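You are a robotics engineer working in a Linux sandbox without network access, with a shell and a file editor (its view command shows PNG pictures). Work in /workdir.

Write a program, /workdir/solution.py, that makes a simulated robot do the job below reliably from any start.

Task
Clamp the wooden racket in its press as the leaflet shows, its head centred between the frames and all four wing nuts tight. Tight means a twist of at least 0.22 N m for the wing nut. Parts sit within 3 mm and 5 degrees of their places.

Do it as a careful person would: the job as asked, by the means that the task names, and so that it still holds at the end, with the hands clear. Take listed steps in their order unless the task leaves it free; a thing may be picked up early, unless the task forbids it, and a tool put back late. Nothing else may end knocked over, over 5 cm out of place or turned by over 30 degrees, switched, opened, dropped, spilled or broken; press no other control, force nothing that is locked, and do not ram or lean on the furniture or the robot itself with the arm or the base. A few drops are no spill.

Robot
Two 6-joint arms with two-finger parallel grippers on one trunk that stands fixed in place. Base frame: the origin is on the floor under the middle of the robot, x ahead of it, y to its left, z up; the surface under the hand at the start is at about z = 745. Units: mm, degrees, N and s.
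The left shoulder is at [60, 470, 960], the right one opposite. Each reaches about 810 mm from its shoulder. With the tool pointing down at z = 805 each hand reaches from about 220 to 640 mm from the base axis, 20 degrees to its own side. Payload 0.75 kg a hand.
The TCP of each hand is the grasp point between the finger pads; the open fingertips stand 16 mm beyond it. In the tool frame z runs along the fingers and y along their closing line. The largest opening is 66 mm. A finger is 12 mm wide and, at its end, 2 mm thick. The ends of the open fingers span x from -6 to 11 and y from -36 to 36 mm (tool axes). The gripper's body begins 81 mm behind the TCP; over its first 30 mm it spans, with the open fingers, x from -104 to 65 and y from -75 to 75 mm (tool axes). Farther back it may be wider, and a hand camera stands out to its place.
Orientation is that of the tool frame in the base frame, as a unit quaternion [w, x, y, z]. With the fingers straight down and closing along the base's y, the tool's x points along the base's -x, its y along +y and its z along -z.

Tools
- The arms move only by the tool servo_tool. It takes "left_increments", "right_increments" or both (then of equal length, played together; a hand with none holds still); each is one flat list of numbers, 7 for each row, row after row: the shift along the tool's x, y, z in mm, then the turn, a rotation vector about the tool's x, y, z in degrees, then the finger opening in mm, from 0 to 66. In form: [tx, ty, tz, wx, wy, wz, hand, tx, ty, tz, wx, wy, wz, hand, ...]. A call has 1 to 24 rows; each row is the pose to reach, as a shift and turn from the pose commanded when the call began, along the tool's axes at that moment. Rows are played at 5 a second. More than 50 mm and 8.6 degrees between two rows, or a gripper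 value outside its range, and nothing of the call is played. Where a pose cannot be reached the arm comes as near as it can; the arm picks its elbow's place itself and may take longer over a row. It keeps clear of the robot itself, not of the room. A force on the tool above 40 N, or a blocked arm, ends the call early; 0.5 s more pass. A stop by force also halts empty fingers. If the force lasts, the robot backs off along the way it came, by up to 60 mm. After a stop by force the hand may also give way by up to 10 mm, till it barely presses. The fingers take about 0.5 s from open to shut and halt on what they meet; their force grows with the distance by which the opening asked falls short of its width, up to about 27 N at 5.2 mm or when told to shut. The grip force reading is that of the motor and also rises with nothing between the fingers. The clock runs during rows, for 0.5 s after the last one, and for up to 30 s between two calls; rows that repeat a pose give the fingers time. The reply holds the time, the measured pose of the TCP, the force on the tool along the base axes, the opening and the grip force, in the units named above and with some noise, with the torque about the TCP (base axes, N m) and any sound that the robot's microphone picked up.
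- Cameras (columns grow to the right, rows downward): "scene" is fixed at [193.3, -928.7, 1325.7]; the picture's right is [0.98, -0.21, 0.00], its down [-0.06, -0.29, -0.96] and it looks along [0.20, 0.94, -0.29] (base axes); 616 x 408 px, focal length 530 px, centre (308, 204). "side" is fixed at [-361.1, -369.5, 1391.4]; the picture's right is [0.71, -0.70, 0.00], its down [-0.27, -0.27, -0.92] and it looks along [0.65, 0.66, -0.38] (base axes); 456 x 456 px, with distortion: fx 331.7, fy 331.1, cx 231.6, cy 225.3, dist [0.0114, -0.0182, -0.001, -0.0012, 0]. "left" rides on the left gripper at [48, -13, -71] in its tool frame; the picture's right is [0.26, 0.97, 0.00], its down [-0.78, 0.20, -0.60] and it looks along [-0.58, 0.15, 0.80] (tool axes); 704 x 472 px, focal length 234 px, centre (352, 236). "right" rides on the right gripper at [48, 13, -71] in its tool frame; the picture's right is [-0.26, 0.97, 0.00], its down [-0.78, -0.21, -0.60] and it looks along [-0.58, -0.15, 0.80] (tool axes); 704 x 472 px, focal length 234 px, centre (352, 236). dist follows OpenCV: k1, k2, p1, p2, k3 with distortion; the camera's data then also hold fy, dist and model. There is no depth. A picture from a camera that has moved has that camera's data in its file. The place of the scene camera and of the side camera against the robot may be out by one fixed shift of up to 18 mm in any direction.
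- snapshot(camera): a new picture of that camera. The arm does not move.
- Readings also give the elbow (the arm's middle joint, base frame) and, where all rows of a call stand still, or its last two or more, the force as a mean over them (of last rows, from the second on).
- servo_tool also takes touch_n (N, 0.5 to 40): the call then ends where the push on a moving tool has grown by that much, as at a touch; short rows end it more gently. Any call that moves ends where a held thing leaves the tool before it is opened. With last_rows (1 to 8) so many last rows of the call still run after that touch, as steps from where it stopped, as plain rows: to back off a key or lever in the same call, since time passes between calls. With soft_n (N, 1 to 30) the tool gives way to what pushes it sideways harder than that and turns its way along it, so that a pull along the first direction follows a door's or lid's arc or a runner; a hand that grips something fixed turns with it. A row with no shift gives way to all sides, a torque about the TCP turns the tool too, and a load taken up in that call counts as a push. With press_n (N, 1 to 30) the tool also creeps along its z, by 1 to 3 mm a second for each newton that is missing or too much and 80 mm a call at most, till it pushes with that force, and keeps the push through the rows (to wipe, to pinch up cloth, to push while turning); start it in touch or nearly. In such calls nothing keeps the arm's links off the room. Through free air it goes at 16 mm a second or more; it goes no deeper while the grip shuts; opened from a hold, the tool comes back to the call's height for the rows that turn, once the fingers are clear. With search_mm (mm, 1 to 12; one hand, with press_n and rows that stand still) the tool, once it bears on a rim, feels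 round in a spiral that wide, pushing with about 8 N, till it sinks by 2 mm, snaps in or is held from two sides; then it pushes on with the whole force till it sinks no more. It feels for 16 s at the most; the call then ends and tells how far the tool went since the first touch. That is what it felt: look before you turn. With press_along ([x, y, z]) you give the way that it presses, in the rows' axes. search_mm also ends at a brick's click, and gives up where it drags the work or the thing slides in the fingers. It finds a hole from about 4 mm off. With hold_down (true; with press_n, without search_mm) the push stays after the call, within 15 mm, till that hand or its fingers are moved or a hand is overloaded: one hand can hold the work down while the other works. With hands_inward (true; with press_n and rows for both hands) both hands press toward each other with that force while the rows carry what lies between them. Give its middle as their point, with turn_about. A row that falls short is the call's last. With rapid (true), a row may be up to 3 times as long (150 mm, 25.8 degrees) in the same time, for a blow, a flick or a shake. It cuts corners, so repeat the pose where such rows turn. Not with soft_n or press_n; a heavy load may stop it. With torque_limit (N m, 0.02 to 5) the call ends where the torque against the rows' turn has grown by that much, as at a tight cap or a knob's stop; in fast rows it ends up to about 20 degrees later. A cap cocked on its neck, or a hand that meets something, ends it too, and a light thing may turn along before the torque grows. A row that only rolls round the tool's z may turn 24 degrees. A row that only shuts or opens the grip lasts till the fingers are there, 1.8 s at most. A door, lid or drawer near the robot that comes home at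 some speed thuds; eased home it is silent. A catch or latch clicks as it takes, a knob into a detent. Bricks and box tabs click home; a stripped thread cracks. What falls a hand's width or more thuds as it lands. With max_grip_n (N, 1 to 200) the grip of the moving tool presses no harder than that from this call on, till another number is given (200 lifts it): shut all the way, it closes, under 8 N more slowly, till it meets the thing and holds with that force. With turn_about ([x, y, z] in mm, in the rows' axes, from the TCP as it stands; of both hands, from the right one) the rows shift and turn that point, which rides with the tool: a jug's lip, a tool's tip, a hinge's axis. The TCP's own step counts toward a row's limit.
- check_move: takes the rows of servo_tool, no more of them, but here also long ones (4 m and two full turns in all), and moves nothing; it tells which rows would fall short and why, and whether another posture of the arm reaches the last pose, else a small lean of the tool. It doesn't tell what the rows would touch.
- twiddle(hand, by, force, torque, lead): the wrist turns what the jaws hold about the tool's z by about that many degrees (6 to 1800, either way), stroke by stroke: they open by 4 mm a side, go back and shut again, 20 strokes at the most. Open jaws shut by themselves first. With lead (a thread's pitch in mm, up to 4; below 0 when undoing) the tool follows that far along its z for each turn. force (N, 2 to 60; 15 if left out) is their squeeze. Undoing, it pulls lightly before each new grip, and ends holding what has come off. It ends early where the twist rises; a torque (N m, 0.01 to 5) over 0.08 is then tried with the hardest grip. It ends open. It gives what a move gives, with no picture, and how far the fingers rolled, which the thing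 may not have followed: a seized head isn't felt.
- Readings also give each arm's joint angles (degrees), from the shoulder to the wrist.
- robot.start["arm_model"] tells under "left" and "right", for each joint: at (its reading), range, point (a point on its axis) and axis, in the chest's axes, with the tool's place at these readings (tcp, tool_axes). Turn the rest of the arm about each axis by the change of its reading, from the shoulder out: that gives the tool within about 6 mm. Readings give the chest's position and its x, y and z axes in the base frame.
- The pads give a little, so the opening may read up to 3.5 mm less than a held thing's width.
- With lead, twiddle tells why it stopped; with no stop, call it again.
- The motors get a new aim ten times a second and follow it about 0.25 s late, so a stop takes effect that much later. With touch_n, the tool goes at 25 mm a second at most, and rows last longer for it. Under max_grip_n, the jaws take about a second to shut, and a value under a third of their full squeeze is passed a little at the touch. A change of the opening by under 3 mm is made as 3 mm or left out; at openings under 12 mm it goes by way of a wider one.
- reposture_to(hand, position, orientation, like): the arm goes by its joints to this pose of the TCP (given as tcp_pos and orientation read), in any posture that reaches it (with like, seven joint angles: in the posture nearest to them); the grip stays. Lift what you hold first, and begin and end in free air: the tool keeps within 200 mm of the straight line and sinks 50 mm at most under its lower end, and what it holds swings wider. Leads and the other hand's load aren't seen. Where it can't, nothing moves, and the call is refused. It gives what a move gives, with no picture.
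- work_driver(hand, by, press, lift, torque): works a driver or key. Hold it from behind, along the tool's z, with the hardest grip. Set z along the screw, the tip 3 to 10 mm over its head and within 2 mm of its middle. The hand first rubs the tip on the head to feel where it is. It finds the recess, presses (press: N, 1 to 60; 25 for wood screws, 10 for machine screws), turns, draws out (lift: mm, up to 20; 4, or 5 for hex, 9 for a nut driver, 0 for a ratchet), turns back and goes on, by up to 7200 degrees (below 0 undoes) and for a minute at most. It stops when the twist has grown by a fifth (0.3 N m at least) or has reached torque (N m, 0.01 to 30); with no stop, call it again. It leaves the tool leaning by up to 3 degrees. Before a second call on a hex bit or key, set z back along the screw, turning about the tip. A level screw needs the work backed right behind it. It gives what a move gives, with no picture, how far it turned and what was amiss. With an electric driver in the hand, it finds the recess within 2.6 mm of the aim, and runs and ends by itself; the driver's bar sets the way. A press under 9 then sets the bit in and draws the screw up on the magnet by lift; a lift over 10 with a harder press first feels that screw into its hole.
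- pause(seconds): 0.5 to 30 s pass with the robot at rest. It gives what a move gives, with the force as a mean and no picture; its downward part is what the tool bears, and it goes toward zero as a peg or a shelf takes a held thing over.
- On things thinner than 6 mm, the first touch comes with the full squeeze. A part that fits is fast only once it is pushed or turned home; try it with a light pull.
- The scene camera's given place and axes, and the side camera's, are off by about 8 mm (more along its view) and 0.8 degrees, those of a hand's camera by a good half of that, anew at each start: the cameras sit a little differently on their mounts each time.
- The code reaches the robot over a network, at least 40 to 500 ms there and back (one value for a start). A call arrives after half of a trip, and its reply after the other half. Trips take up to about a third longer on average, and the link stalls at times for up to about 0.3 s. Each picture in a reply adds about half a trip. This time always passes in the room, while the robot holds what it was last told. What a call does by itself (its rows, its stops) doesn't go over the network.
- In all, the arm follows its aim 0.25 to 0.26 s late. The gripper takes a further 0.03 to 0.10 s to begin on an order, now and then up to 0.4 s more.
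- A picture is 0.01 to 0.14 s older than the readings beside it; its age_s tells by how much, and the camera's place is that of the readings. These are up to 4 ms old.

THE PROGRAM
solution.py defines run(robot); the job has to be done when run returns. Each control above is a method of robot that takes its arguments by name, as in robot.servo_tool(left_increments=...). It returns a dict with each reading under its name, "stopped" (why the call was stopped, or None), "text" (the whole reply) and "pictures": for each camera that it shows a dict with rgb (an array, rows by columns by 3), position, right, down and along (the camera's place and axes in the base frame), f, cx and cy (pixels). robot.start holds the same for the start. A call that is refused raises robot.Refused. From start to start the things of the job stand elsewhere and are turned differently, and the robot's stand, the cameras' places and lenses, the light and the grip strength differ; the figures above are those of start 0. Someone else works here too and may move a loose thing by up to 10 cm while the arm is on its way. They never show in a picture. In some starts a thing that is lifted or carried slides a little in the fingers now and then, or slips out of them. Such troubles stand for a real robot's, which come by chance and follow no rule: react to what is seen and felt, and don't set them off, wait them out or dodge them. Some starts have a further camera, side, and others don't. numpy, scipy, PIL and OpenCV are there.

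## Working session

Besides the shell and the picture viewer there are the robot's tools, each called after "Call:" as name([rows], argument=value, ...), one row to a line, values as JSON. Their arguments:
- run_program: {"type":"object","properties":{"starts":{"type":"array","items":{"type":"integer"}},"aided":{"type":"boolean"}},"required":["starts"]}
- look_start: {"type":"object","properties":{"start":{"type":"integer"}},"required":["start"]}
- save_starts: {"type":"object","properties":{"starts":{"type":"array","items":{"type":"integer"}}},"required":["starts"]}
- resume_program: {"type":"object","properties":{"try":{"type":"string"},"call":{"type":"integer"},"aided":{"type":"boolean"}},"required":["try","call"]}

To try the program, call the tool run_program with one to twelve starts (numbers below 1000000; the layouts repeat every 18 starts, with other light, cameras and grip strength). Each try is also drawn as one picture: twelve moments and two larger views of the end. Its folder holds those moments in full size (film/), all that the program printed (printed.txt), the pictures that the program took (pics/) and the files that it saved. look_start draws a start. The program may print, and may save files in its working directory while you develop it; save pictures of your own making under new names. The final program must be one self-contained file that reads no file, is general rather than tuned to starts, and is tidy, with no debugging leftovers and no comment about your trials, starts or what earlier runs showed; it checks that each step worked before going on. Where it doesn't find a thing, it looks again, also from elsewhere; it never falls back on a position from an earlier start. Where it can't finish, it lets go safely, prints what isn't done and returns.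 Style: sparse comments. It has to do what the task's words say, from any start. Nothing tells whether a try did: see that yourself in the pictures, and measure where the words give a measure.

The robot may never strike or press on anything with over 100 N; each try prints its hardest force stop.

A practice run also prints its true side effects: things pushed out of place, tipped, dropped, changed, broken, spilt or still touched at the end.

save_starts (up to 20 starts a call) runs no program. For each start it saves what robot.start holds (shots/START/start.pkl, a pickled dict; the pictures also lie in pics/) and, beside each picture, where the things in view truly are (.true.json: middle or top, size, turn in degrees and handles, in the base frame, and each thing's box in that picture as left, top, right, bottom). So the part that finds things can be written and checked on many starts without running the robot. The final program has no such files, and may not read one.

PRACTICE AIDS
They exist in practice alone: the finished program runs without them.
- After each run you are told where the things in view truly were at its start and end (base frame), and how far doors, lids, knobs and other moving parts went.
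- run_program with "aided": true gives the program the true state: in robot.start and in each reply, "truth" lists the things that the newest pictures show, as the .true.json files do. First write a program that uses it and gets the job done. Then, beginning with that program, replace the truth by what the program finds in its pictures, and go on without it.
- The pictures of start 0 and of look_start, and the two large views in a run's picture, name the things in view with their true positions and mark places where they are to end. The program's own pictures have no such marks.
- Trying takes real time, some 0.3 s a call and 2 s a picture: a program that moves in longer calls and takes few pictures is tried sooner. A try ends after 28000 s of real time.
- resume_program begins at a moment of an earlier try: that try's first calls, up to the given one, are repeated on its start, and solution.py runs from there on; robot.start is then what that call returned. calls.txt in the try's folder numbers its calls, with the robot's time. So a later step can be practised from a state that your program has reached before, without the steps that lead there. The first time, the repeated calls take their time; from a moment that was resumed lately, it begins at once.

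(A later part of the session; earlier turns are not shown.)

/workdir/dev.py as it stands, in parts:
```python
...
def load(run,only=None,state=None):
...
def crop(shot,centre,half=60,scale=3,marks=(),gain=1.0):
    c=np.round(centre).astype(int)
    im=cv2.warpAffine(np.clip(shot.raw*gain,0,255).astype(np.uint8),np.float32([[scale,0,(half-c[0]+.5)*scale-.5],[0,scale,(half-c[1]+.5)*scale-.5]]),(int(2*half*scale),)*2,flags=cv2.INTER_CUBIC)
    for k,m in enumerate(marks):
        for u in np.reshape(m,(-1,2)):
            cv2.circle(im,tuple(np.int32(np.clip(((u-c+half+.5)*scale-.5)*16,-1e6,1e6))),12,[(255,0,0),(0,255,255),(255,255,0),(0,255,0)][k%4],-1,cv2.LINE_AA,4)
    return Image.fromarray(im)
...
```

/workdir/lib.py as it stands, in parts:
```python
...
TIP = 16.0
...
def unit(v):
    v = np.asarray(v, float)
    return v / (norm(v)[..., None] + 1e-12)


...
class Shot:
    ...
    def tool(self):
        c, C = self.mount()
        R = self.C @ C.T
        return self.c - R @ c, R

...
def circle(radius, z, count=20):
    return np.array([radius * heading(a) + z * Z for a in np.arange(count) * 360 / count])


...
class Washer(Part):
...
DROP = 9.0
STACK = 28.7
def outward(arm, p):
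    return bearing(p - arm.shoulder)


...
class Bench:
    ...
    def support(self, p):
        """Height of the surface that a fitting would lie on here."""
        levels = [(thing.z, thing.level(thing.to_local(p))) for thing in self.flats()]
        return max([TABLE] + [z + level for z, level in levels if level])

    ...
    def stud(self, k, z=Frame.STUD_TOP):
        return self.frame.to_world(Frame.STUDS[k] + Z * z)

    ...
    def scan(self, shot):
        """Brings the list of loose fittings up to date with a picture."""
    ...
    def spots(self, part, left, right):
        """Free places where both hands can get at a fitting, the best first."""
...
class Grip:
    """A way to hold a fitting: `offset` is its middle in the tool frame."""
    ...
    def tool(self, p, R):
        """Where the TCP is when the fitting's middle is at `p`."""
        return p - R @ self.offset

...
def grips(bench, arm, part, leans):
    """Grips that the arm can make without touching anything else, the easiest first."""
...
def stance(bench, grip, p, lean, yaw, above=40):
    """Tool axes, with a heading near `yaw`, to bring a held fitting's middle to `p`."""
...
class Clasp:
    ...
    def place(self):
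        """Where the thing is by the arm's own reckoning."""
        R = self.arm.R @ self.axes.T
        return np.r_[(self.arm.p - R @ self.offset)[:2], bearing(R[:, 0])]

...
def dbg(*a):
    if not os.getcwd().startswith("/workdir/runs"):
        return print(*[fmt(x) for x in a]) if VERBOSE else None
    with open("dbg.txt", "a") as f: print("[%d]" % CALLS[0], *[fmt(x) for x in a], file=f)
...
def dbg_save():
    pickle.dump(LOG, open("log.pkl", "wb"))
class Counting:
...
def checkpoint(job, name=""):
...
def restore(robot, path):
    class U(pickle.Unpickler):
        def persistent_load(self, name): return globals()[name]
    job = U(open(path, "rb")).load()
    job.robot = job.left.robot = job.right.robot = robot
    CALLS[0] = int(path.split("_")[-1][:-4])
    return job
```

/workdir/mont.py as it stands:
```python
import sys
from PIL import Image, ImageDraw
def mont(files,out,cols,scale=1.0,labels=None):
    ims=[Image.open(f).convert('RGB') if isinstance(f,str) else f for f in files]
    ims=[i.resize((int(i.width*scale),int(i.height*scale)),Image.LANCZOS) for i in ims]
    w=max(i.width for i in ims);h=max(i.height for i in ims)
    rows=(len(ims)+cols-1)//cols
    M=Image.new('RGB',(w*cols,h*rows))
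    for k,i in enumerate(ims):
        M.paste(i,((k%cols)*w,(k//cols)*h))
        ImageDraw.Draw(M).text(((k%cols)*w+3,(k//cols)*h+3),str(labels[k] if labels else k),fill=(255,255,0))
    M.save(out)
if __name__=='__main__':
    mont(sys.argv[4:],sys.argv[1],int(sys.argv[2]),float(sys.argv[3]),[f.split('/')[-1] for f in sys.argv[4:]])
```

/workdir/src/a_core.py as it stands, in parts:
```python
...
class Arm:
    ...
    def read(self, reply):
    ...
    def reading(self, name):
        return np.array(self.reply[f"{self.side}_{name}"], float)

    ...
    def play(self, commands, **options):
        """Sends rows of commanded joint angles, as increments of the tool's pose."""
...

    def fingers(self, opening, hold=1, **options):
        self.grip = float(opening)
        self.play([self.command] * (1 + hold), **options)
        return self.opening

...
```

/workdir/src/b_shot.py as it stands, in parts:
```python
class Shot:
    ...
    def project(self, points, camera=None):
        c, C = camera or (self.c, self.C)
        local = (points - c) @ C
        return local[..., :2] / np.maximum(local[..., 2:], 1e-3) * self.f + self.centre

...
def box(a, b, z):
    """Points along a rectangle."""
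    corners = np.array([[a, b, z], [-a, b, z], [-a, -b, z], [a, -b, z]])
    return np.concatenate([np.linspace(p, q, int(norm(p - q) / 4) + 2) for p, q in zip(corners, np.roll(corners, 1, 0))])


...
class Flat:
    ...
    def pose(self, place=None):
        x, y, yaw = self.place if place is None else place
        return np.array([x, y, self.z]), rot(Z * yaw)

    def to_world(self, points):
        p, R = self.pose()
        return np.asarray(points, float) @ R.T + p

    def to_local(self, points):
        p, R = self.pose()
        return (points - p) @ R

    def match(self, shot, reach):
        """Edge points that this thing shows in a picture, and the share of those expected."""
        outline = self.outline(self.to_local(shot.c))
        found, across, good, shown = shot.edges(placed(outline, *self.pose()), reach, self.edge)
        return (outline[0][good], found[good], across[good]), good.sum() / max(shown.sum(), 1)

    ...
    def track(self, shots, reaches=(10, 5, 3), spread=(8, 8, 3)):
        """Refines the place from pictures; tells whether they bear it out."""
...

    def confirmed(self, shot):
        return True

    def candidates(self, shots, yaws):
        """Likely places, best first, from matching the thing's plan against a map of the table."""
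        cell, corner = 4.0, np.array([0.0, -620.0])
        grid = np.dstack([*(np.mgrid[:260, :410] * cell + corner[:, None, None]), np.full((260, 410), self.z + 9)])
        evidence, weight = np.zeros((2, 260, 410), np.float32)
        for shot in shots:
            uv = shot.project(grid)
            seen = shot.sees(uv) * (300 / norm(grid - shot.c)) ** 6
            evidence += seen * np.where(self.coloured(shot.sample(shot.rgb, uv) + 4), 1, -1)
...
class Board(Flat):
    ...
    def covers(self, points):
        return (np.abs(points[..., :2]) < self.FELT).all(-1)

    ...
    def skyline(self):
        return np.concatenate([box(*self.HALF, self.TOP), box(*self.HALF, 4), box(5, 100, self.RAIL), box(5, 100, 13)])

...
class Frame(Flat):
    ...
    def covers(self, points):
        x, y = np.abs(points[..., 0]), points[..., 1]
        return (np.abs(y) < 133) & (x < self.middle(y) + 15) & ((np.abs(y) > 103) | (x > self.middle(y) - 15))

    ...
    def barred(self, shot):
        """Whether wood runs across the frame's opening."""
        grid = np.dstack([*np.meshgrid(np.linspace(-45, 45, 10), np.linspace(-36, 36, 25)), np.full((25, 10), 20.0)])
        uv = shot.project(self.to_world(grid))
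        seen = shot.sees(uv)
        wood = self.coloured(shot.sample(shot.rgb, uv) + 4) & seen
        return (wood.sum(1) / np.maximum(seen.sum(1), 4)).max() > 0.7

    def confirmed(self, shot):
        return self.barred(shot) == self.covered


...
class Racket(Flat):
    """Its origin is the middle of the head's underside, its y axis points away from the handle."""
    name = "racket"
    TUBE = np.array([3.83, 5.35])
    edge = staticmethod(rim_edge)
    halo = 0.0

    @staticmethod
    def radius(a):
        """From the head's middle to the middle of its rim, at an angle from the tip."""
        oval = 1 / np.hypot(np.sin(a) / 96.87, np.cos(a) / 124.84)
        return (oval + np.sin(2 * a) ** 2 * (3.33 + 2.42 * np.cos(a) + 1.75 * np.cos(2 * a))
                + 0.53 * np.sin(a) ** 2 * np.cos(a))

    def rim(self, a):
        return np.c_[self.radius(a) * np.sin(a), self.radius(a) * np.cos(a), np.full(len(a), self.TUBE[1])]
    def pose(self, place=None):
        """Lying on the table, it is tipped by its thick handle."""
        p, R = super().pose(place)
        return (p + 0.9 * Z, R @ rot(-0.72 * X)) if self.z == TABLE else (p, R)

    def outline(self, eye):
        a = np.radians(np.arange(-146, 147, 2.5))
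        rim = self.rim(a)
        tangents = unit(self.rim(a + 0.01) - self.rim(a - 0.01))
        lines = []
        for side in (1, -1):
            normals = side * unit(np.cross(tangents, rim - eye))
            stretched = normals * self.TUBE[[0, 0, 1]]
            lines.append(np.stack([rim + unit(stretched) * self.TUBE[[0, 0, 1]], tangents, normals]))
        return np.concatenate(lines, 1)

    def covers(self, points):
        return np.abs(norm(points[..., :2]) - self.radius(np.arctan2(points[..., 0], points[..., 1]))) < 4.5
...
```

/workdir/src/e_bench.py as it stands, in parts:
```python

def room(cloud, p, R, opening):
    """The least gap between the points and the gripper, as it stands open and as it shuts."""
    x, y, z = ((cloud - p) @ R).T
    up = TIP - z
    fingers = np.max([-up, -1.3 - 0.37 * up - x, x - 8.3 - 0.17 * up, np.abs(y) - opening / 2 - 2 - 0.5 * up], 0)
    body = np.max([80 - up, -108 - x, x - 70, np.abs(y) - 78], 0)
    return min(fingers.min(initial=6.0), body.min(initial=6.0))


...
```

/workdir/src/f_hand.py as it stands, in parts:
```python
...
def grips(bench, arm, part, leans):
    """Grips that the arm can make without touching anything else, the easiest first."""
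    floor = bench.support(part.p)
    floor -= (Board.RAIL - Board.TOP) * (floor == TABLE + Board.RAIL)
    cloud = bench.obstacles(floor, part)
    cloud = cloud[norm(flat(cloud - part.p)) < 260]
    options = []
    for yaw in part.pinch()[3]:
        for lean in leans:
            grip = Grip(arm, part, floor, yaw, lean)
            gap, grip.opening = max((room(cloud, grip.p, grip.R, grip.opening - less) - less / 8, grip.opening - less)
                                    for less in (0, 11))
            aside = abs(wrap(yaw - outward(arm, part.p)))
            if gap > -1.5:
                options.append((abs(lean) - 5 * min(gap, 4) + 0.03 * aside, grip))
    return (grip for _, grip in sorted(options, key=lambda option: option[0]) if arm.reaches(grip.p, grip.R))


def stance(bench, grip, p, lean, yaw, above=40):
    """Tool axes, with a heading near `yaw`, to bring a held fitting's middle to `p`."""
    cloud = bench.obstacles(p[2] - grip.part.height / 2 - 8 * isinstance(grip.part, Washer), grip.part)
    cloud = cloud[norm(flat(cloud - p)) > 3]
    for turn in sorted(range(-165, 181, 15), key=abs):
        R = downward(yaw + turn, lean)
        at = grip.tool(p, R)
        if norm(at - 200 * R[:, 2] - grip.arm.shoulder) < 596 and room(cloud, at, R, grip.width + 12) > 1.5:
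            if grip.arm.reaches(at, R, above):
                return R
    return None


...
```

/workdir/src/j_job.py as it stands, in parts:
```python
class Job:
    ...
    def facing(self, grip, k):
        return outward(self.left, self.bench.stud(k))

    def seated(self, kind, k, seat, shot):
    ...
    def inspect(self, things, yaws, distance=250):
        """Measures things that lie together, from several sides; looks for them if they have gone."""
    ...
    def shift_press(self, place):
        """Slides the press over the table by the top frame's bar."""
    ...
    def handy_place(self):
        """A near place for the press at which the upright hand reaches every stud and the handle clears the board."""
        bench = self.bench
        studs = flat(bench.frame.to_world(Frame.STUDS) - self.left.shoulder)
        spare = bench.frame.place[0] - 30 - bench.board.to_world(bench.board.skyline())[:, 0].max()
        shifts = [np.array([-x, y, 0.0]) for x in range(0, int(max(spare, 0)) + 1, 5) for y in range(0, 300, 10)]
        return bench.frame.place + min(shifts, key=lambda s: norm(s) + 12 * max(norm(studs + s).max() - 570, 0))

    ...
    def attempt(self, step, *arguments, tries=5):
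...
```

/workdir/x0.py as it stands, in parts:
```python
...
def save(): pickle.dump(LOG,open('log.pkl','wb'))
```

```bash
cd /workdir && cat src/c_parts.py dev.py t5.py e4.py d.sh build.py
```

```text
def ramp(value, low, high):
    return np.clip((value - low) / (high - low), 0, 1)


def circle(radius, z, count=20):
    return np.array([radius * heading(a) + z * Z for a in np.arange(count) * 360 / count])


def prism(cap, through):
    """Faces of a prism, each with its outward normal."""
    centre, other = cap.mean(0) + through / 2, cap + through
    faces = [cap, other] + [np.array([cap[i - 1], cap[i], other[i], other[i - 1]]) for i in range(len(cap))]
    normals = [unit(np.cross(f[1] - f[0], f[2] - f[1])) for f in faces]
    return [(f, n * np.sign(n @ (f.mean(0) - centre))) for f, n in zip(faces, normals)]


def compare(rgb, clear, likeness, drawings):
    """How well each drawing of a part fits at every shift, by its colour and by its edges."""
    logs = np.log(rgb + 10)
    like = likeness(rgb + 4).astype(np.float32)
    slope = cv2.Scharr(logs, -1, 1, 0) + 1j * cv2.Scharr(logs, -1, 0, 1)
    grain = (slope ** 2).sum(-1) / ((np.abs(slope) ** 2).sum(-1) + 10)

    def spread(image, weights):
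        return cv2.matchTemplate(np.float32(image * clear), np.float32(weights), cv2.TM_CCORR)

    def mean(weights, total=None):
        total = spread(like, weights) if total is None else total
        return total / np.maximum(spread(1, weights), 0.5 * weights.sum() + 1e-3)

    for shade, own, around in drawings:
        slope = cv2.Scharr(shade, -1, 1, 0) + 1j * cv2.Scharr(shade, -1, 0, 1)
        line = slope ** 2
        edges = mean(np.abs(line), spread(grain.real, line.real) + spread(grain.imag, line.imag))
        yield 0.5 * (mean(own) - mean(around)) + 0.5 * edges


def summit(scores):
    """The highest score and its place, to a fraction of a cell."""
    i, j = np.unravel_index(scores[1:-1, 1:-1].argmax(), np.subtract(scores.shape, 2))
    near = scores[i:i + 3, j:j + 3]
    shifts = [np.clip(0.5 * (a - c) / min(a - 2 * b + c, -1e-6), -1, 1) for a, b, c in (near[1], near[:, 1])]
    return near[1, 1], np.array([j + 1, i + 1]) + shifts


class Part:
    """A fitting. `p` is the middle of its height on its axis, the third column of `R` that axis."""
    shiny = True
    score = 0.0
    pad_x = PAD_X

    def __init__(self, p, R=np.eye(3)):
        self.p, self.R = np.asarray(p, float), R

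    @property
    def tilt(self):
        return np.degrees(np.arccos(np.clip(self.R[2, 2], -1, 1)))

    def points(self):
        return np.concatenate([face for face, _ in self.faces]) @ self.R.T + self.p

    def depth(self):
        """How far it reaches below its middle."""
        return self.p[2] - self.points()[:, 2].min()

    def pinch(self):
        """The point to take it by, its width there, how far the fingertips pass it, and the camera's headings."""
        if self.tilt < 10:
            return self.p, self.width, 3.5 + (self.height < 5), np.arange(0, 360, 15.0)
        return self.p + self.R[:, 2] * self.height / 4, self.width, 3.5, bearing(self.R[:, 2]) + np.array([0, 180])

    def draw(self, shot, corner, size):
        """Its shading in a window of a picture, where its own colour shows, and its surroundings."""
        fine = 3
        canvas = np.zeros((size * fine, size * fine, 3), np.float32)
        shown = []
        for index, (face, normal) in enumerate(self.faces):
            face, normal = face @ self.R.T + self.p, self.R @ normal
            if normal @ (shot.c - face[0]) > 0:
                shown.append((norm(face.mean(0) - shot.c), index, face, normal))
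        for _, index, face, normal in sorted(shown, key=lambda entry: -entry[0]):
            top = normal[2] > 0.4
            layers = [(face, (1 if top or not self.shiny else 0.6, top or not self.shiny, 1))]
            if index < 2:
                layers.append((face.mean(0) + (face - face.mean(0)) * self.bore / self.width, (0.5, 0, 1)))
            for outline, colour in layers:
                uv = (shot.project(outline) - corner + 0.5) * fine - 0.5
                cv2.fillConvexPoly(canvas, np.int32(np.round(uv * 16)), [float(v) for v in colour], shift=4)
        band = int(2.5 * fine * shot.f / norm(self.p - shot.c)) * 2 + 3
        canvas[..., 2] = cv2.dilate(canvas[..., 2], cv2.getStructuringElement(cv2.MORPH_ELLIPSE, (band, band))) - canvas[..., 2]
        return cv2.split(cv2.resize(canvas, (size, size), interpolation=cv2.INTER_AREA))

    def fitted(self, shot, reach, normal=Z):
        """This part, slid in the plane with that normal to where the picture shows it best."""
        middle = shot.project(self.p)
        scale = shot.f / max((self.p - shot.c) @ shot.C[:, 2], 20)
        half = int(np.abs(shot.project(self.points()) - middle).max() + 3 * scale + 3)
        slack = int(reach * scale) + 2
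        if half > 110 or (middle < 0).any() or (middle > shot.size).any():
            return type(self)(self.p, self.R)
        corner = np.round(middle) - half
        window = np.dstack(np.meshgrid(*[np.arange(-slack, 2 * half + slack + 1.0)] * 2)) + corner
        scores, = compare(shot.sample(shot.rgb, window), shot.sees(window), self.likeness,
                          [self.draw(shot, corner, 2 * half + 1)])
        score, at = summit(scores)
        ray = shot.C @ np.r_[(middle + at - slack - shot.centre) / shot.f, 1]
        part = type(self)(shot.c + ray * ((self.p - shot.c) @ normal) / (ray @ normal), self.R)
        part.score = float(score) - 0.3 * (1 - shot.sees(shot.project(part.points())).mean()) * (shot.opening > 26)
        return part

    @classmethod
    def glimpses(cls, shot, count=8):
        """Places where a picture shows something like this part."""
        cell = 1.25
        middle = shot.ground(shot.centre - [0, 90], TABLE)
        grid = np.dstack([*np.meshgrid(*[np.arange(-200, 201) * cell] * 2), np.full((401, 401), 14.0)]) + middle
        uv = shot.project(grid)
        radius = norm(np.dstack(np.meshgrid(*[np.arange(-14, 15) * cell] * 2)))
        disc = np.float32(ramp(radius, cls.blob + 0.7, cls.blob - 0.7))
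        around = np.float32((radius > cls.span / 2 * 0.9 + 1) & (radius < cls.span / 2 + 5))
        scores, = compare(shot.sample(shot.rgb, uv), shot.sees(uv), cls.likeness, [(disc, disc, around)])
        grid, places = grid[14:-14, 14:-14], []
        while len(places) < count and scores.max() > 0.15:
            places.append(grid[np.unravel_index(scores.argmax(), scores.shape)])
            scores[norm(grid - places[-1]) < cls.span * 0.7] = 0
        return places


class Spacer(Part):
    name, width, span, height, bore, blob, sure, shiny = "spacer", 18.0, 18.0, 9.5, 8.0, 9.5, 0.43, False
    faces = prism(circle(9, -4.75), 9.5 * Z)
    seldom_tipped = 0.09
    attitudes = [np.eye(3)] + [rot(Z * yaw) @ rot(Y * tilt) for tilt, last in ((42, 360), (90, 180)) for yaw in range(0, last, 30)]

    @staticmethod
    def likeness(rgb):
        return ramp(rgb.max(-1), 125, 65) * ramp(redness(rgb), -0.22, -0.12) * ramp(warmth(rgb), 0.5, 0.3)


class Washer(Part):
    name, width, span, height, bore, blob, sure = "washer", 22.0, 22.0, 3.0, 7.8, 11.0, 0.48
    faces = prism(circle(11, -1.5), 3 * Z)
    seldom_tipped = 0.15
    attitudes = [np.eye(3)] + [rot(Z * yaw) @ rot(Y * 28) for yaw in range(0, 360, 45)]

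    @staticmethod
    def likeness(rgb):
        grey = ramp(redness(rgb), -0.22, -0.12) * ramp(warmth(rgb), 0.35, 0.2) * ramp(rgb.max(-1), 35, 55)
        return grey * (0.7 + 0.3 * ramp(np.abs(rgb[..., 1] - 165), 30, 60))


class Nut(Part):
    """Its wings lie along its x axis."""
    name, width, span, height, bore, blob, sure, pad_x = "wing nut", 14.0, 36.0, 20.0, 7.4, 9.0, 0.28, 0.5
    seldom_tipped = 0.03
    WING = np.array([[6, -7.5], [12, -5], [17, 1], [18, 6], [15.5, 10], [11, 9], [7.5, 3], [6, -1]])
    faces = prism(circle(7, -10), 9 * Z)
    for sign in (1, -1):
        faces = faces + prism(np.insert(WING * [sign, 1], 1, -1.8, 1), 3.6 * Y)
    attitudes = ([rot(Z * yaw) for yaw in range(0, 180, 20)]
                 + [rot(Z * yaw) @ rot(X * 90) for yaw in range(0, 360, 20)])

    def pinch(self):
        """Upright it is taken by the hub, lying by the tips of its wings."""
        if self.tilt < 10:
            return self.p - 5.5 * Z, self.width, 2.3, bearing(self.R[:, 0]) + np.array([0, 180])
        return self.p + 5 * self.R[:, 2], self.span, 5.0, bearing(self.R[:, 2]) + np.array([0, 180])

    @staticmethod
    def likeness(rgb):
        return ramp(np.log(rgb[..., 1] / rgb[..., 2]), 0.55, 0.85) * ramp(redness(rgb), 0.02, 0.14)
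from lib import *
import lib,glob,json
from PIL import Image
from vis0 import truth
from mont import mont
class Fake:
    def __init__(s,st): s.start=st
def load(run,only=None,state=None):
    run=glob.glob(f'/workdir/runs/{run}*')[0]
    state=state or max(glob.glob(run+'/state_*.pkl'),key=lambda f:int(f.split('_')[-1][:-4]))
    job=restore(None,state); shots={}
    files=sorted([f for f in glob.glob(run+'/pics/*.png') if not f.split('/')[-1].startswith('000') and ('left' in f or 'right' in f)],key=lambda f:int(f.split('/')[-1].split('_')[0]))
    job.log=pickle.load(open(run+'/log.pkl','rb')); E=[e for e in job.log if e['kind']=='shot']
    for e,f in zip(E,files[len(files)-len(E):]):
        if only and e['n'] not in only: continue
        arm=getattr(job,e['side']); s=Shot.__new__(Shot); s.__dict__.update(e['d']); s.arm=arm
        s.raw=np.array(Image.open(f).convert('RGB'))
        s.rgb=cv2.GaussianBlur(s.raw.astype(np.float32),(0,0),0.7)/arm.cast; s.update(); shots[e['n']]=s
    return job,shots
def crop(shot,centre,half=60,scale=3,marks=(),gain=1.0):
    c=np.round(centre).astype(int)
    im=cv2.warpAffine(np.clip(shot.raw*gain,0,255).astype(np.uint8),np.float32([[scale,0,(half-c[0]+.5)*scale-.5],[0,scale,(half-c[1]+.5)*scale-.5]]),(int(2*half*scale),)*2,flags=cv2.INTER_CUBIC)
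    for k,m in enumerate(marks):
        for u in np.reshape(m,(-1,2)):
            cv2.circle(im,tuple(np.int32(np.clip(((u-c+half+.5)*scale-.5)*16,-1e6,1e6))),12,[(255,0,0),(0,255,255),(255,255,0),(0,255,0)][k%4],-1,cv2.LINE_AA,4)
    return Image.fromarray(im)
def ortho(shots,x0,x1,y0,y1,z,px=1.0,gain=1.0):
    g=np.dstack([*np.meshgrid(np.arange(x0,x1,1/px),np.arange(y0,y1,1/px),indexing='ij'),np.zeros((len(np.arange(x0,x1,1/px)),len(np.arange(y0,y1,1/px))))+z])
    out=np.zeros(g.shape);best=np.zeros(g.shape[:2])
    for s in shots:
        uv=s.project(g);w=s.sees(uv)/norm(g-s.c);m=w>best;out[m]=s.sample(s.rgb,uv)[m];best=np.maximum(best,w)
    return np.clip(out*gain,0,255).astype(np.uint8)
def run(robot):
    robot=Counting(robot)
    job=Job(robot)
    try:
        job.survey(); checkpoint(job,'survey')
        for k in range(4):
            job.attempt(job.slip_on,Spacer,k,9.0,tries=3)
        checkpoint(job,'spacers')
        job.lay_racket(); job.centre_racket(); checkpoint(job,'racket')
        job.lay_top(); checkpoint(job,'top')
    except Exception:
        dbg(traceback.format_exc()); checkpoint(job,'fail')
    finally: dbg_save()
def run(robot):
    robot=Counting(robot)
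    try:
        job=restore(robot,'/workdir/runs/016_start6/state_149.pkl'); L=job.left; racket=job.bench.racket
        racket.place=job.bench.frame.place+[-150,320,0]; job.locate(L,racket)
        L.fingers(66,max_grip_n=18)
        for g in (300,270,215,195,175):
            c=Clasp(L,racket,np.array([0,-g,5.35]),downward(-90,0),7.0,5.5); c.take(); dbg(g,L.reading('grasp_force'))
            L.look(); c.bring(racket.place,TABLE+62,12,free=False); L.look(); L.fingers(0,20); L.look()
            c.bring(racket.place,TABLE+2,6,free=False); c.release()
        checkpoint(job,'x')
    finally: dbg_save()
#!/bin/bash
# d.sh run [pattern] [exclude]
for f in /workdir/runs/$1*/dbg.txt; do echo "== $f" | cut -d/ -f4; sed 's/  */ /g;s/\[ /[/g;s/ \]/]/g' $f | grep -E "${2:-.}" | grep -vE "${3:-^$}" | cut -c1-${W:-200} | tail -${N:-400}; done
import sys,glob,re
args=[a for a in sys.argv[1:] if not a.startswith('--')]
final='--final' in sys.argv
s=''.join(open(f).read() for f in sorted(glob.glob('/workdir/src/[a-z]_*.py')))
if final:
    s=''.join(l for l in s.splitlines(True) if not l.rstrip().endswith('#dbg'))
else:
    s+=open('/workdir/src/dbg.py').read()
open('/workdir/lib.py','w').write(s)
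for a in args: s+='\n\n'+open(a).read()
if args or final or '--job' in sys.argv: open('/workdir/solution.py','w').write(s)
compile(s,'solution.py','exec')
```

```bash
cd /workdir && python3 - <<'E'
import re
s=open('src/a_core.py').read()
s=s.replace('''    def fingers(self, opening, hold=1, **options):''','''    def roll(self, degrees, step=23.0, **options):
        """Turns the last joint alone, clockwise as the hand sees it."""
        way = np.r_[np.zeros(5), np.sign(self.chain.axes[5] @ self.chain.tool[:, 2])]
        angles = np.linspace(0, degrees, int(np.ceil(abs(degrees) / step)) + 1)[1:]
        return self.play([self.command + way * angle for angle in [*angles, degrees]], **options)

    @property
    def twist(self):
        """The torque that the hand exerts clockwise about its axis."""
        return -self.reading("ft_torque") @ self.told[1][:, 2]

    def fingers(self, opening, hold=1, **options):''')
open('src/a_core.py','w').write(s)
s=open('src/j_job.py').read()
s=s.replace('''        return outward(self.left, self.bench.stud(k))
''','''        return outward(self.left, self.bench.stud(k)) + 90 * isinstance(grip.part, Nut)
''')
open('src/j_job.py','w').write(s)
E
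cat > e5.py <<'E'
def run(robot):
    robot=Counting(robot)
    job=restore(robot,'/workdir/runs/016_start4/state_382.pkl'); L=job.left; b=job.bench
    try:
        job.inspect([b.top,b.frame],[-50,50],290)
        job.home=b.frame.place.copy(); dbg('handy',job.home,job.handy_place())
        job.shift_press(job.handy_place()); checkpoint(job,'slid')
        for k in range(4):
            job.attempt(job.slip_on,Washer,k,STACK,tries=3)
        checkpoint(job,'washers')
    except Exception:
        dbg(traceback.format_exc()); checkpoint(job,'fail')
    finally: dbg_save()
E
python3 build.py e5.py; ls runs; grep -c . runs/016_start4/calls.txt; head -5 runs/016_start4/calls.txt | cut -c1-200
```

```text
002_start0
003_start0
004_start0
004_start1
004_start3
005_start0
005_start1
005_start6
006_start0
007_start0
007_start1
008_start0
009_start0
009_start1
010_start1
010_start8
011_start8
012_start8
013_start8
014_start8
015_start1
015_start4
015_start6
016_start1
016_start4
016_start6
017_start6
382
1 3.2 s servo_tool
2 5.0 s servo_tool
3 5.1 s snapshot
4 8.2 s servo_tool
5 8.3 s snapshot
```

Call:
resume_program(try="016_start4", call=382)

```text
start 4: the program ran to its end; ended at 855 s after 93 calls; force stops 0; side effects: none; picture: runs/018_start4/film.png
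truly, at the start (base frame, mm): studded press frame middle [481.0, 209.0, 768.0], turned -91.0 degrees; wooden racket middle [333.0, 327.0, 756.0], turned -91.0 degrees; top press frame middle [632.0, 547.0, 759.0], turned -114.0 degrees; black spacer middle [284.0, -79.0, 759.0], turned 46.0 degrees; steel washer middle [326.0, -61.0, 763.0], turned 90.0 degrees; black spacer middle [428.0, -219.0, 755.0], turned -98.0 degrees; steel washer middle [326.0, -117.0, 763.0], turned 90.0 degrees; black spacer middle [427.0, -114.0, 754.0], turned -79.0 degrees; steel washer middle [326.0, -173.0, 763.0], turned 90.0 degrees; black spacer middle [278.0, -117.0, 759.0], turned 7.0 degrees; steel washer middle [326.0, -229.0, 763.0], turned 90.0 degrees; wing nut middle [369.0, -57.0, 761.0], turned -101.0 degrees; wing nut middle [384.0, -117.0, 764.0], turned -180.0 degrees; wing nut middle [384.0, -173.0, 764.0], turned -180.0 degrees; wing nut middle [384.0, -229.0, 764.0], turned -180.0 degrees; fittings board middle [326.0, -145.0, 753.0], turned -90.0 degrees
truly, at the end (base frame, mm): studded press frame middle [456.0, 277.0, 768.0], turned -91.0 degrees; wooden racket middle [455.0, 70.0, 760.0], turned -90.0 degrees; top press frame middle [454.0, 278.0, 780.0], turned -91.0 degrees; black spacer middle [378.0, 159.0, 760.0], turned 74.0 degrees; steel washer middle [326.0, -61.0, 763.0], turned 90.0 degrees; black spacer middle [358.0, 396.0, 760.0], turned 56.0 degrees; steel washer middle [326.0, -117.0, 763.0], turned 90.0 degrees; black spacer middle [555.0, 393.0, 760.0], turned 98.0 degrees; steel washer middle [326.0, -173.0, 763.0], turned 90.0 degrees; black spacer middle [531.0, 157.0, 760.0], turned 71.0 degrees; steel washer middle [326.0,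 -229.0, 763.0], turned 90.0 degrees; wing nut middle [368.0, -59.0, 761.0], turned -101.0 degrees; wing nut middle [384.0, -117.0, 764.0], turned -180.0 degrees; wing nut middle [384.0, -173.0, 764.0], turned -180.0 degrees; wing nut middle [384.0, -229.0, 764.0], turned -180.0 degrees; fittings board middle [326.0, -145.0, 753.0], turned -90.0 degrees
```

```bash
cd /workdir && ./d.sh 018 '.' 'track' | head -70
```

```text
018_start4
[386] handy [483.07 208.15 -0.65] [458.07 278.15 -0.65]
[392] clasp top frame [-0.8 0.66 0.44] 25.50 [-0.15 0.51 -0.2]
[393] slide [0.39 5.31 0.01]
[394] slide [1.11 1.89 0.12]
[395] slide [0.96 1.59 0.12]
[396] slide [0.96 1.65 0.12]
[403] press [0.75 -4.23 0.18] [-1.28 2.27 0.04]
[407] clasp top frame [-0.67 0.25 -0.6] 25.50 [-0.31 0.17 -0.02]
[408] slide [-0.58 4.04 -0.16]
[409] slide [1.2 1.46 -0.04]
[410] slide [1. 1.36 0.07]
[411] slide [0.8 1.36 0.07]
[418] press [-1.14 -1.47 0.2] [-1. 2.25 -0.15]
[418] CHECKPOINT slid clock 753.90 cpu 0.95
[421] candidate Board [332. -144. 0.15] 0.69
[423] scan win[387 -230 764]/0:0.64 win[387 -173 764]/0:0.61 win[387 -117 764]/0:0.54 win[372 -59 761]/90:0.37 was[329 -174 764]/0:0.75 was[329 -117 764]/0:0.75 was[330 -230 764]/0:0.68
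[425] candidate Board [332. -144. 0.15] 0.70
[427] scan win[387 -230 764]/0:0.64 win[387 -174 764]/0:0.59 win[387 -118 764]/0:0.55 win[377 -60 764]/0:0.31 was[329 -174 764]/0:0.77 was[329 -117 764]/0:0.71 was[330 -230 764]/0:0.68
[429] candidate Board [332. -144. 0.14] 0.69
[431] scan win[388 -230 764]/0:0.64 win[387 -174 764]/0:0.57 win[387 -118 764]/0:0.53 win[377 -60 764]/0:0.31 was[329 -174 764]/0:0.79 was[329 -61 764]/0:0.79 was[329 -118 764]/0:0.73 was[330 -231 764
[433] candidate Board [332. -144. 0.14] 0.69
[435] scan win[388 -230 764]/0:0.65 win[387 -174 764]/0:0.59 win[388 -118 764]/0:0.54 win[373 -59 761]/90:0.37 was[329 -174 764]/0:0.75 was[330 -118 764]/0:0.72 was[330 -230 764]/0:0.69
[435] TROUBLE slip_on no washer could be taken
[437] candidate Board [332. -144. 0.14] 0.69
[439] scan win[388 -230 764]/0:0.63 win[387 -174 764]/0:0.59 win[387 -118 764]/0:0.53 win[378 -60 764]/0:0.30 was[330 -174 764]/0:0.78 was[330 -118 764]/0:0.73 was[330 -230 764]/0:0.69 was[473 -262 75
[441] candidate Board [332. -144. 0.14] 0.70
[443] scan win[387 -230 764]/0:0.64 win[387 -174 764]/0:0.59 win[386 -118 764]/0:0.55 win[372 -60 761]/90:0.37 was[329 -174 764]/0:0.76 was[329 -118 764]/0:0.72 was[330 -230 764]/0:0.69 was[473 -262 7
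[445] candidate Board [332. -144. 0.14] 0.70
[447] scan win[387 -230 764]/0:0.64 win[387 -174 764]/0:0.60 win[386 -118 764]/0:0.55 win[377 -60 764]/0:0.31 was[329 -174 764]/0:0.77 was[329 -118 764]/0:0.73 was[329 -61 764]/0:0.73 was[330 -231 764
[449] candidate Board [332. -144. 0.15] 0.70
[451] scan win[387 -230 764]/0:0.64 win[387 -173 764]/0:0.58 win[386 -118 764]/0:0.55 win[377 -60 764]/0:0.32 was[329 -174 764]/0:0.78 was[329 -117 764]/0:0.73 was[330 -230 764]/0:0.68 was[473 -261 75
[453] candidate Board [332. -144. 0.16] 0.70
[455] scan win[387 -230 764]/0:0.62 win[387 -174 764]/0:0.58 win[387 -117 764]/0:0.54 win[372 -60 761]/90:0.31 was[329 -174 764]/0:0.79 was[329 -117 764]/0:0.74 was[330 -230 764]/0:0.69 was[473 -262 7
[455] TROUBLE slip_on no washer could be taken
[457] candidate Board [332. -144. 0.13] 0.69
[459] scan win[387 -230 764]/0:0.64 win[387 -174 764]/0:0.60 win[387 -118 764]/0:0.56 win[372 -60 761]/90:0.33 was[329 -174 764]/0:0.78 was[329 -61 764]/0:0.74 was[329 -117 764]/0:0.73 was[330 -230 76
[461] candidate Board [332. -144. 0.15] 0.69
[463] scan win[388 -230 764]/0:0.64 win[387 -174 764]/0:0.61 win[387 -118 764]/0:0.54 win[372 -60 761]/90:0.35 was[329 -174 764]/0:0.76 was[329 -117 764]/0:0.72 was[330 -230 764]/0:0.70
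[465] candidate Board [332. -144. 0.13] 0.70
[467] scan win[387 -230 764]/0:0.66 win[387 -174 764]/0:0.59 win[387 -118 764]/0:0.55 win[372 -59 761]/90:0.33 was[329 -174 764]/0:0.77 was[329 -61 764]/0:0.74 was[329 -118 764]/0:0.74 was[329 -230 76
[469] candidate Board [332. -144. 0.13] 0.69
[471] scan win[387 -230 764]/0:0.62 win[387 -174 764]/0:0.59 win[387 -118 764]/0:0.56 win[372 -60 761]/90:0.33 was[329 -174 764]/0:0.77 was[329 -118 764]/0:0.74 was[330 -231 764]/0:0.68 was[473 -262 7
[473] candidate Board [332. -144. 0.14] 0.69
[475] scan win[387 -230 764]/0:0.64 win[387 -174 764]/0:0.59 win[386 -118 764]/0:0.54 win[372 -59 761]/90:0.33 was[329 -174 764]/0:0.78 was[329 -117 764]/0:0.73 was[330 -231 764]/0:0.68 was[473 -262 7
[475] TROUBLE slip_on no washer could be taken
[475] Traceback (most recent call last):
 File "solution.py", line 1671, in run
 job.attempt(job.slip_on,Washer,k,STACK,tries=3)
 ~~~~~~~~~~~^^^^^^^^^^^^^^^^^^^^^^^^^^^^^^^^^^^^
 File "solution.py", line 1600, in attempt
 return step(*arguments)
 File "solution.py", line 1441, in slip_on
 grip = self.fetch(kind, k, seat)
 File "solution.py", line 1394, in fetch
 raise Trouble(f"no {kind.name} could be taken")
<run_path>.Trouble: no washer could be taken
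[475] CHECKPOINT fail clock 854.90 cpu 42.59
```

```bash
cd /workdir && python3 -c "
import json
d=json.load(open('shots/4/pics/000_scene.true.json')) if __import__('os').path.exists('shots/4/pics/000_scene.true.json') else None
print(str(d)[:900])"; ls shots/4 runs/018_start4 | head -30; cat > an14.py <<'E'
from dev import *
job,shots=load('018',only=[431])
b=job.bench; L,R=job.left,job.right
b.loose=[]; b.scan(shots[431])
W=[p for p in b.loose if isinstance(p,Washer)]
for w in W:
    print(w.p,b.support(w.p),[ (g.yaw,g.lean) for g in list(grips(b,L,w,range(0,40,3)))[:3]], [(g.yaw,g.lean) for g in list(grips(b,R,w,range(0,37,6)))[:3]], b.spots(w,L,R))
for k in range(4):
    p=b.stud(k,STACK+1.5+DROP)
    print(k,p,[lean for lean in range(0,40,3) if stance(b,Grip(L,Washer(p),p[2]-8,0,lean),p,lean,outward(L,p),75) is not None])
E
python3 an14.py
```

```text
{'time_s': 0.0, 'things': [{'name': 'studded press frame', 'centre': [481.0, 209.0, 768.0], 'size': [266.0, 226.0, 46.0], 'yaw': -91.0, 'tilt': 0, 'foot_top_z': [745.0, 791.0], 'box': [323, 231, 433, 288]}, {'name': 'wooden racket', 'centre': [333.0, 327.0, 756.0], 'size': [667.0, 202.0, 30.0], 'yaw': -91.0, 'tilt': 1, 'foot_top_z': [735.0, 776.0], 'box': [240, 235, 427, 309]}, {'name': 'top press frame', 'centre': [632.0, 547.0, 759.0], 'size': [266.0, 226.0, 28.0], 'yaw': -114.0, 'tilt': 0, 'foot_top_z': [745.0, 773.0], 'box': [292, 208, 362, 241]}, {'name': 'black spacer', 'centre': [284.0, -79.0, 759.0], 'size': [18.0, 18.0, 10.0], 'yaw': 46.0, 'tilt': 0, 'foot_top_z': [754.0, 763.0]}, {'name': 'steel washer', 'centre': [326.0, -61.0, 763.0], 'size': [22.0, 22.0, 3.0], 'yaw': 90.0, 'tilt': 0, 'foot_top_z': [762.0, 765.0], 'box': [441, 307, 450, 313]}, {'name': 'black spacer', 'centre
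runs/018_start4:
calls.txt
dbg.txt
film
film.png
log.pkl
pics
printed.txt
solution.py
state_418.pkl
state_475.pkl

shots/4:
pics
start.pkl
scan win[ 388 -230  764]/0:0.64 win[ 387 -174  764]/0:0.57 win[ 387 -118  764]/0:0.53 win[377 -60 764]/0:0.31 was[ 329 -174  764]/0:0.79 was[329 -61 764]/0:0.79 was[ 329 -118  764]/0:0.73 was[ 330 -231  764]/0:0.69
[ 329.37 -174.26  763.5 ] 762.0 [] [(np.float64(180.0), 0), (np.float64(0.0), 0), (np.float64(180.0), 6)] []
[329.36 -61.15 763.5 ] 762.0 [] [] [array([328.54, -61.27, 762.  ]), array([328.58, -75.27, 762.  ])]
[ 329.28 -117.74  763.5 ] 762.0 [] [(np.float64(180.0), 0), (np.float64(180.0), 6), (np.float64(180.0), 12)] [array([ 328.65, -103.27,  762.  ]), array([ 328.69, -117.27,  762.  ]), array([ 328.73, -131.27,  762.  ])]
[ 329.68 -230.8   763.5 ] 762.0 [] [] []
0 [555.86 393.91 784.2 ] [0, 3, 6, 9, 12, 15, 18, 21, 24, 27, 30, 33, 36, 39]
1 [359.87 395.45 784.2 ] [0, 3, 6, 9, 12, 15, 18, 21, 24, 27, 30, 33, 36, 39]
2 [533.   158.08 784.2 ] [0, 3, 6, 9, 12, 15, 18, 21, 24, 27, 30, 33, 36, 39]
3 [379.01 159.29 784.2 ] [0, 3, 6, 9, 12, 15, 18, 21, 24, 27, 30, 33, 36, 39]
```

```bash
cd /workdir && cat > an15.py <<'E'
from dev import *
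job,shots=load('018',state='runs/018_start4/state_418.pkl')
print(list(shots))
ims=[Image.fromarray(shots[n].raw) for n in (384,386,416,418)]
W=Image.new('RGB',(1408,944))
for i,im in enumerate(ims): W.paste(im,(704*(i%2),472*(i//2)))
W.save('v/a.png')
E
python3 an15.py
```

```text
[384, 386, 401, 403, 416, 418, 421, 423, 425, 427, 429, 431, 433, 435, 437, 439, 441, 443, 445, 447, 449, 451, 453, 455, 457, 459, 461, 463, 465, 467, 469, 471, 473, 475]
```

View /workdir/v/a.png

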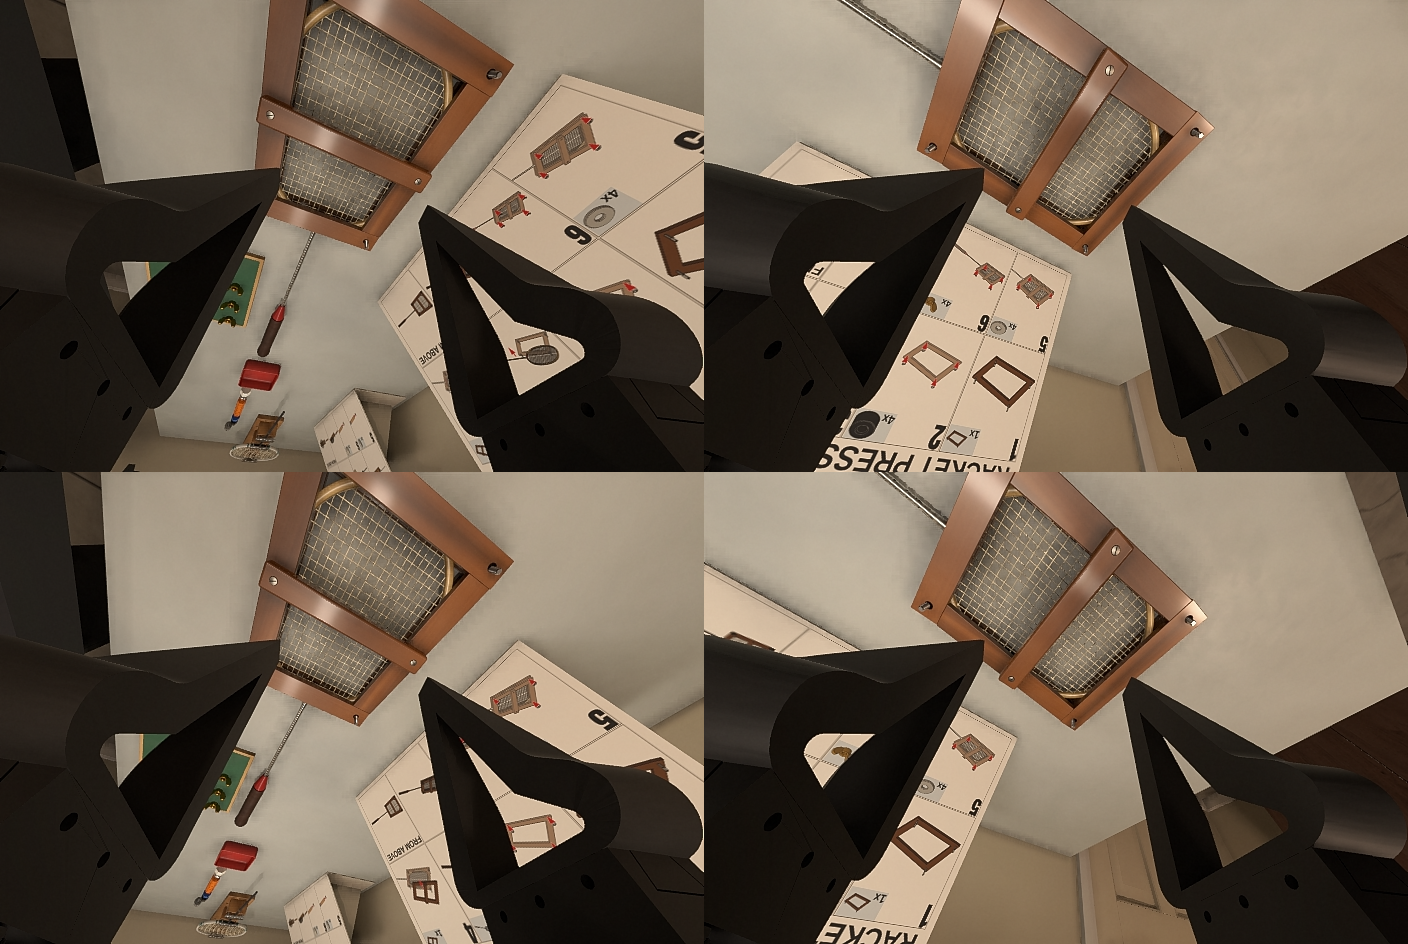

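```bash
cd /workdir && python3 - <<'E'
s=open('src/b_shot.py').read()
s=s.replace('''    def confirmed(self, shot):
        return self.barred(shot)


class Racket(Flat):''','''    def confirmed(self, shot):
        return self.barred(shot)

    def hides(self, points, eye):
        points, eye = self.to_local(points), self.to_local(eye)
        rays = (eye - points) / (eye - points)[:, 2:]
        return np.any([self.covers(points + rays * (z - points[:, 2:]) + margin)
                       for z in (0, self.THICK) for margin in circle(1.5, 0, 6)], 0)


class Racket(Flat):''')
s=s.replace('''    edge = staticmethod(rim_edge)
    halo = 0.0
''','''    edge = staticmethod(rim_edge)
    halo = 0.0
    cover = None
''')
s=s.replace('''            lines.append(np.stack([rim + unit(stretched) * self.TUBE[[0, 0, 1]], tangents, normals]))
        return np.concatenate(lines, 1)
''','''            lines.append(np.stack([rim + unit(stretched) * self.TUBE[[0, 0, 1]], tangents, normals]))
        lines = np.concatenate(lines, 1)
        return lines[:, ~self.cover.hides(self.to_world(lines[0]), self.to_world(eye))] if self.cover else lines
''')
s=s.replace("a = np.radians(np.arange(-146, 147, 2.5))","a = np.radians(np.arange(-154, 154.1, 0.7) if self.cover else np.arange(-146, 147, 2.5))")
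open('src/b_shot.py','w').write(s)

s=open('src/e_bench.py').read()
s=s.replace('''def room(cloud, p, R, opening):
    """The least gap between the points and the gripper, as it stands open and as it shuts."""
    x, y, z = ((cloud - p) @ R).T
    up = TIP - z
    fingers = np.max([-up, -1.3 - 0.37 * up - x, x - 8.3 - 0.17 * up, np.abs(y) - opening / 2 - 2 - 0.5 * up], 0)
''','''def room(cloud, p, R, opening, width):
    """The least gap between the points and the gripper, as it shuts from `opening` to `width`."""
    x, y, z = ((cloud - p) @ R).T
    up = TIP - z
    fingers = np.max([-up, -1.3 - 0.37 * up - x, x - 8.3 - 0.17 * up,
                      np.abs(y) - opening / 2 - 2 - 0.5 * up, width / 2 - 1 - np.abs(y)], 0)
''')
open('src/e_bench.py','w').write(s)
s=open('src/f_hand.py').read()
s=s.replace('''max((room(cloud, grip.p, grip.R, grip.opening - less) - less / 8, grip.opening - less)
                                    for less in (0, 11))''','''max((room(cloud, grip.p, grip.R, opening, grip.width) + (opening - grip.opening) / 8, opening)
                                    for opening in (grip.opening, grip.opening - 11))''')
s=s.replace("room(cloud, at, R, grip.width + 12) > 1.5","room(cloud, at, R, grip.width + 12, grip.width) > 1.5")
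open('src/f_hand.py','w').write(s)
s=open('src/b_shot.py').read()
s=s.replace("box(5, 100, self.RAIL), box(5, 100, 13)])","box(5, 100, self.RAIL), box(2, 100, self.RAIL)])")
open('src/b_shot.py','w').write(s)
E
python3 build.py; python3 an14.py | tail -8; cat > an15.py <<'E'
from dev import *
job,shots=load('018',state='runs/018_start4/state_418.pkl')
b=job.bench; r=b.racket; r.cover=b.top
ims=[]
for ns,f0 in (((384,386),[483.07,208.15,-.65]),((401,403),[457.3,282.4,-.8]),((416,418),b.frame.place.copy())):
    S=[shots[n] for n in ns]; b.frame.place=np.array(f0); b.top.place=b.frame.place+[0,1,0]; r.place=b.frame.place.copy()
    b.frame.track(S,(10,5,3)); b.top.track(S,(10,5,3)); r.track(S,(5,4,3),(4,4,0.7))
    print('REL',b.top.place-b.frame.place,r.place-b.frame.place)
    for s in S:
        m,_=r.match(s,3); ims.append(crop(s,s.project(r.pose()[0]),130,1.8,[m[1]]))
W=Image.new('RGB',(468*3,936))
for i,im in enumerate(ims): W.paste(im,(468*(i//2),468*(i%2)))
W.save('v/a.png')
E
python3 an15.py
```

```text
[ 329.37 -174.26  763.5 ] 762.0 [(np.float64(285.0), 39), (np.float64(300.0), 39)] [(np.float64(90.0), 0), (np.float64(270.0), 0), (np.float64(75.0), 0)] []
[329.36 -61.15 763.5 ] 762.0 [(np.float64(270.0), 6), (np.float64(270.0), 9), (np.float64(270.0), 12)] [(np.float64(90.0), 0), (np.float64(270.0), 0), (np.float64(90.0), 6)] [array([328.54, -61.27, 762.  ]), array([328.58, -75.27, 762.  ])]
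[ 329.28 -117.74  763.5 ] 762.0 [(np.float64(270.0), 24), (np.float64(270.0), 27), (np.float64(285.0), 21)] [(np.float64(90.0), 0), (np.float64(270.0), 0), (np.float64(90.0), 6)] [array([ 328.65, -103.27,  762.  ]), array([ 328.69, -117.27,  762.  ]), array([ 328.73, -131.27,  762.  ])]
[ 329.68 -230.8   763.5 ] 762.0 [] [(np.float64(90.0), 0), (np.float64(270.0), 0), (np.float64(90.0), 6)] []
0 [555.86 393.91 784.2 ] [0, 3, 6, 9, 12, 15, 18, 21, 24, 27, 30, 33, 36, 39]
1 [359.87 395.45 784.2 ] [0, 3, 6, 9, 12, 15, 18, 21, 24, 27, 30, 33, 36, 39]
2 [533.   158.08 784.2 ] [0, 3, 6, 9, 12, 15, 18, 21, 24, 27, 30, 33, 36, 39]
3 [379.01 159.29 784.2 ] [0, 3, 6, 9, 12, 15, 18, 21, 24, 27, 30, 33, 36, 39]
track Frame [483.04 208.17  -0.62] [-0.03  0.02  0.03] 0.64 [0.21 0.16 0.17]
track TopFrame [482.85 208.2   -0.44] [-0.22 -0.95  0.21] 0.67 [0.09 0.1  0.07]
track Racket [483.57 208.41  -0.85] [ 0.5   0.26 -0.2 ] 0.54 [0.16 0.21 0.32]
REL [-0.19  0.03  0.18] [ 0.53  0.24 -0.22]
track Frame [458.8  273.95  -0.38] [ 1.5  -8.45  0.42] 0.57 [0.2  0.18 0.18]
track TopFrame [457.54 276.21  -0.43] [ 0.24 -7.19  0.37] 0.64 [0.09 0.1  0.07]
REL [-1.26  2.26 -0.05] [-1.5   8.45 -0.42]
track Frame [456.88 276.66  -0.46] [-0.06 -0.02 -0.01] 0.61 [0.2  0.18 0.18]
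track TopFrame [455.94 278.9   -0.59] [-1.    1.21 -0.14] 0.62 [0.08 0.11 0.07]
track Racket [456.99 276.38  -0.83] [ 0.06 -0.3  -0.38] 0.51 [0.16 0.21 0.34]
REL [-0.94  2.23 -0.14] [ 0.11 -0.28 -0.38]
```

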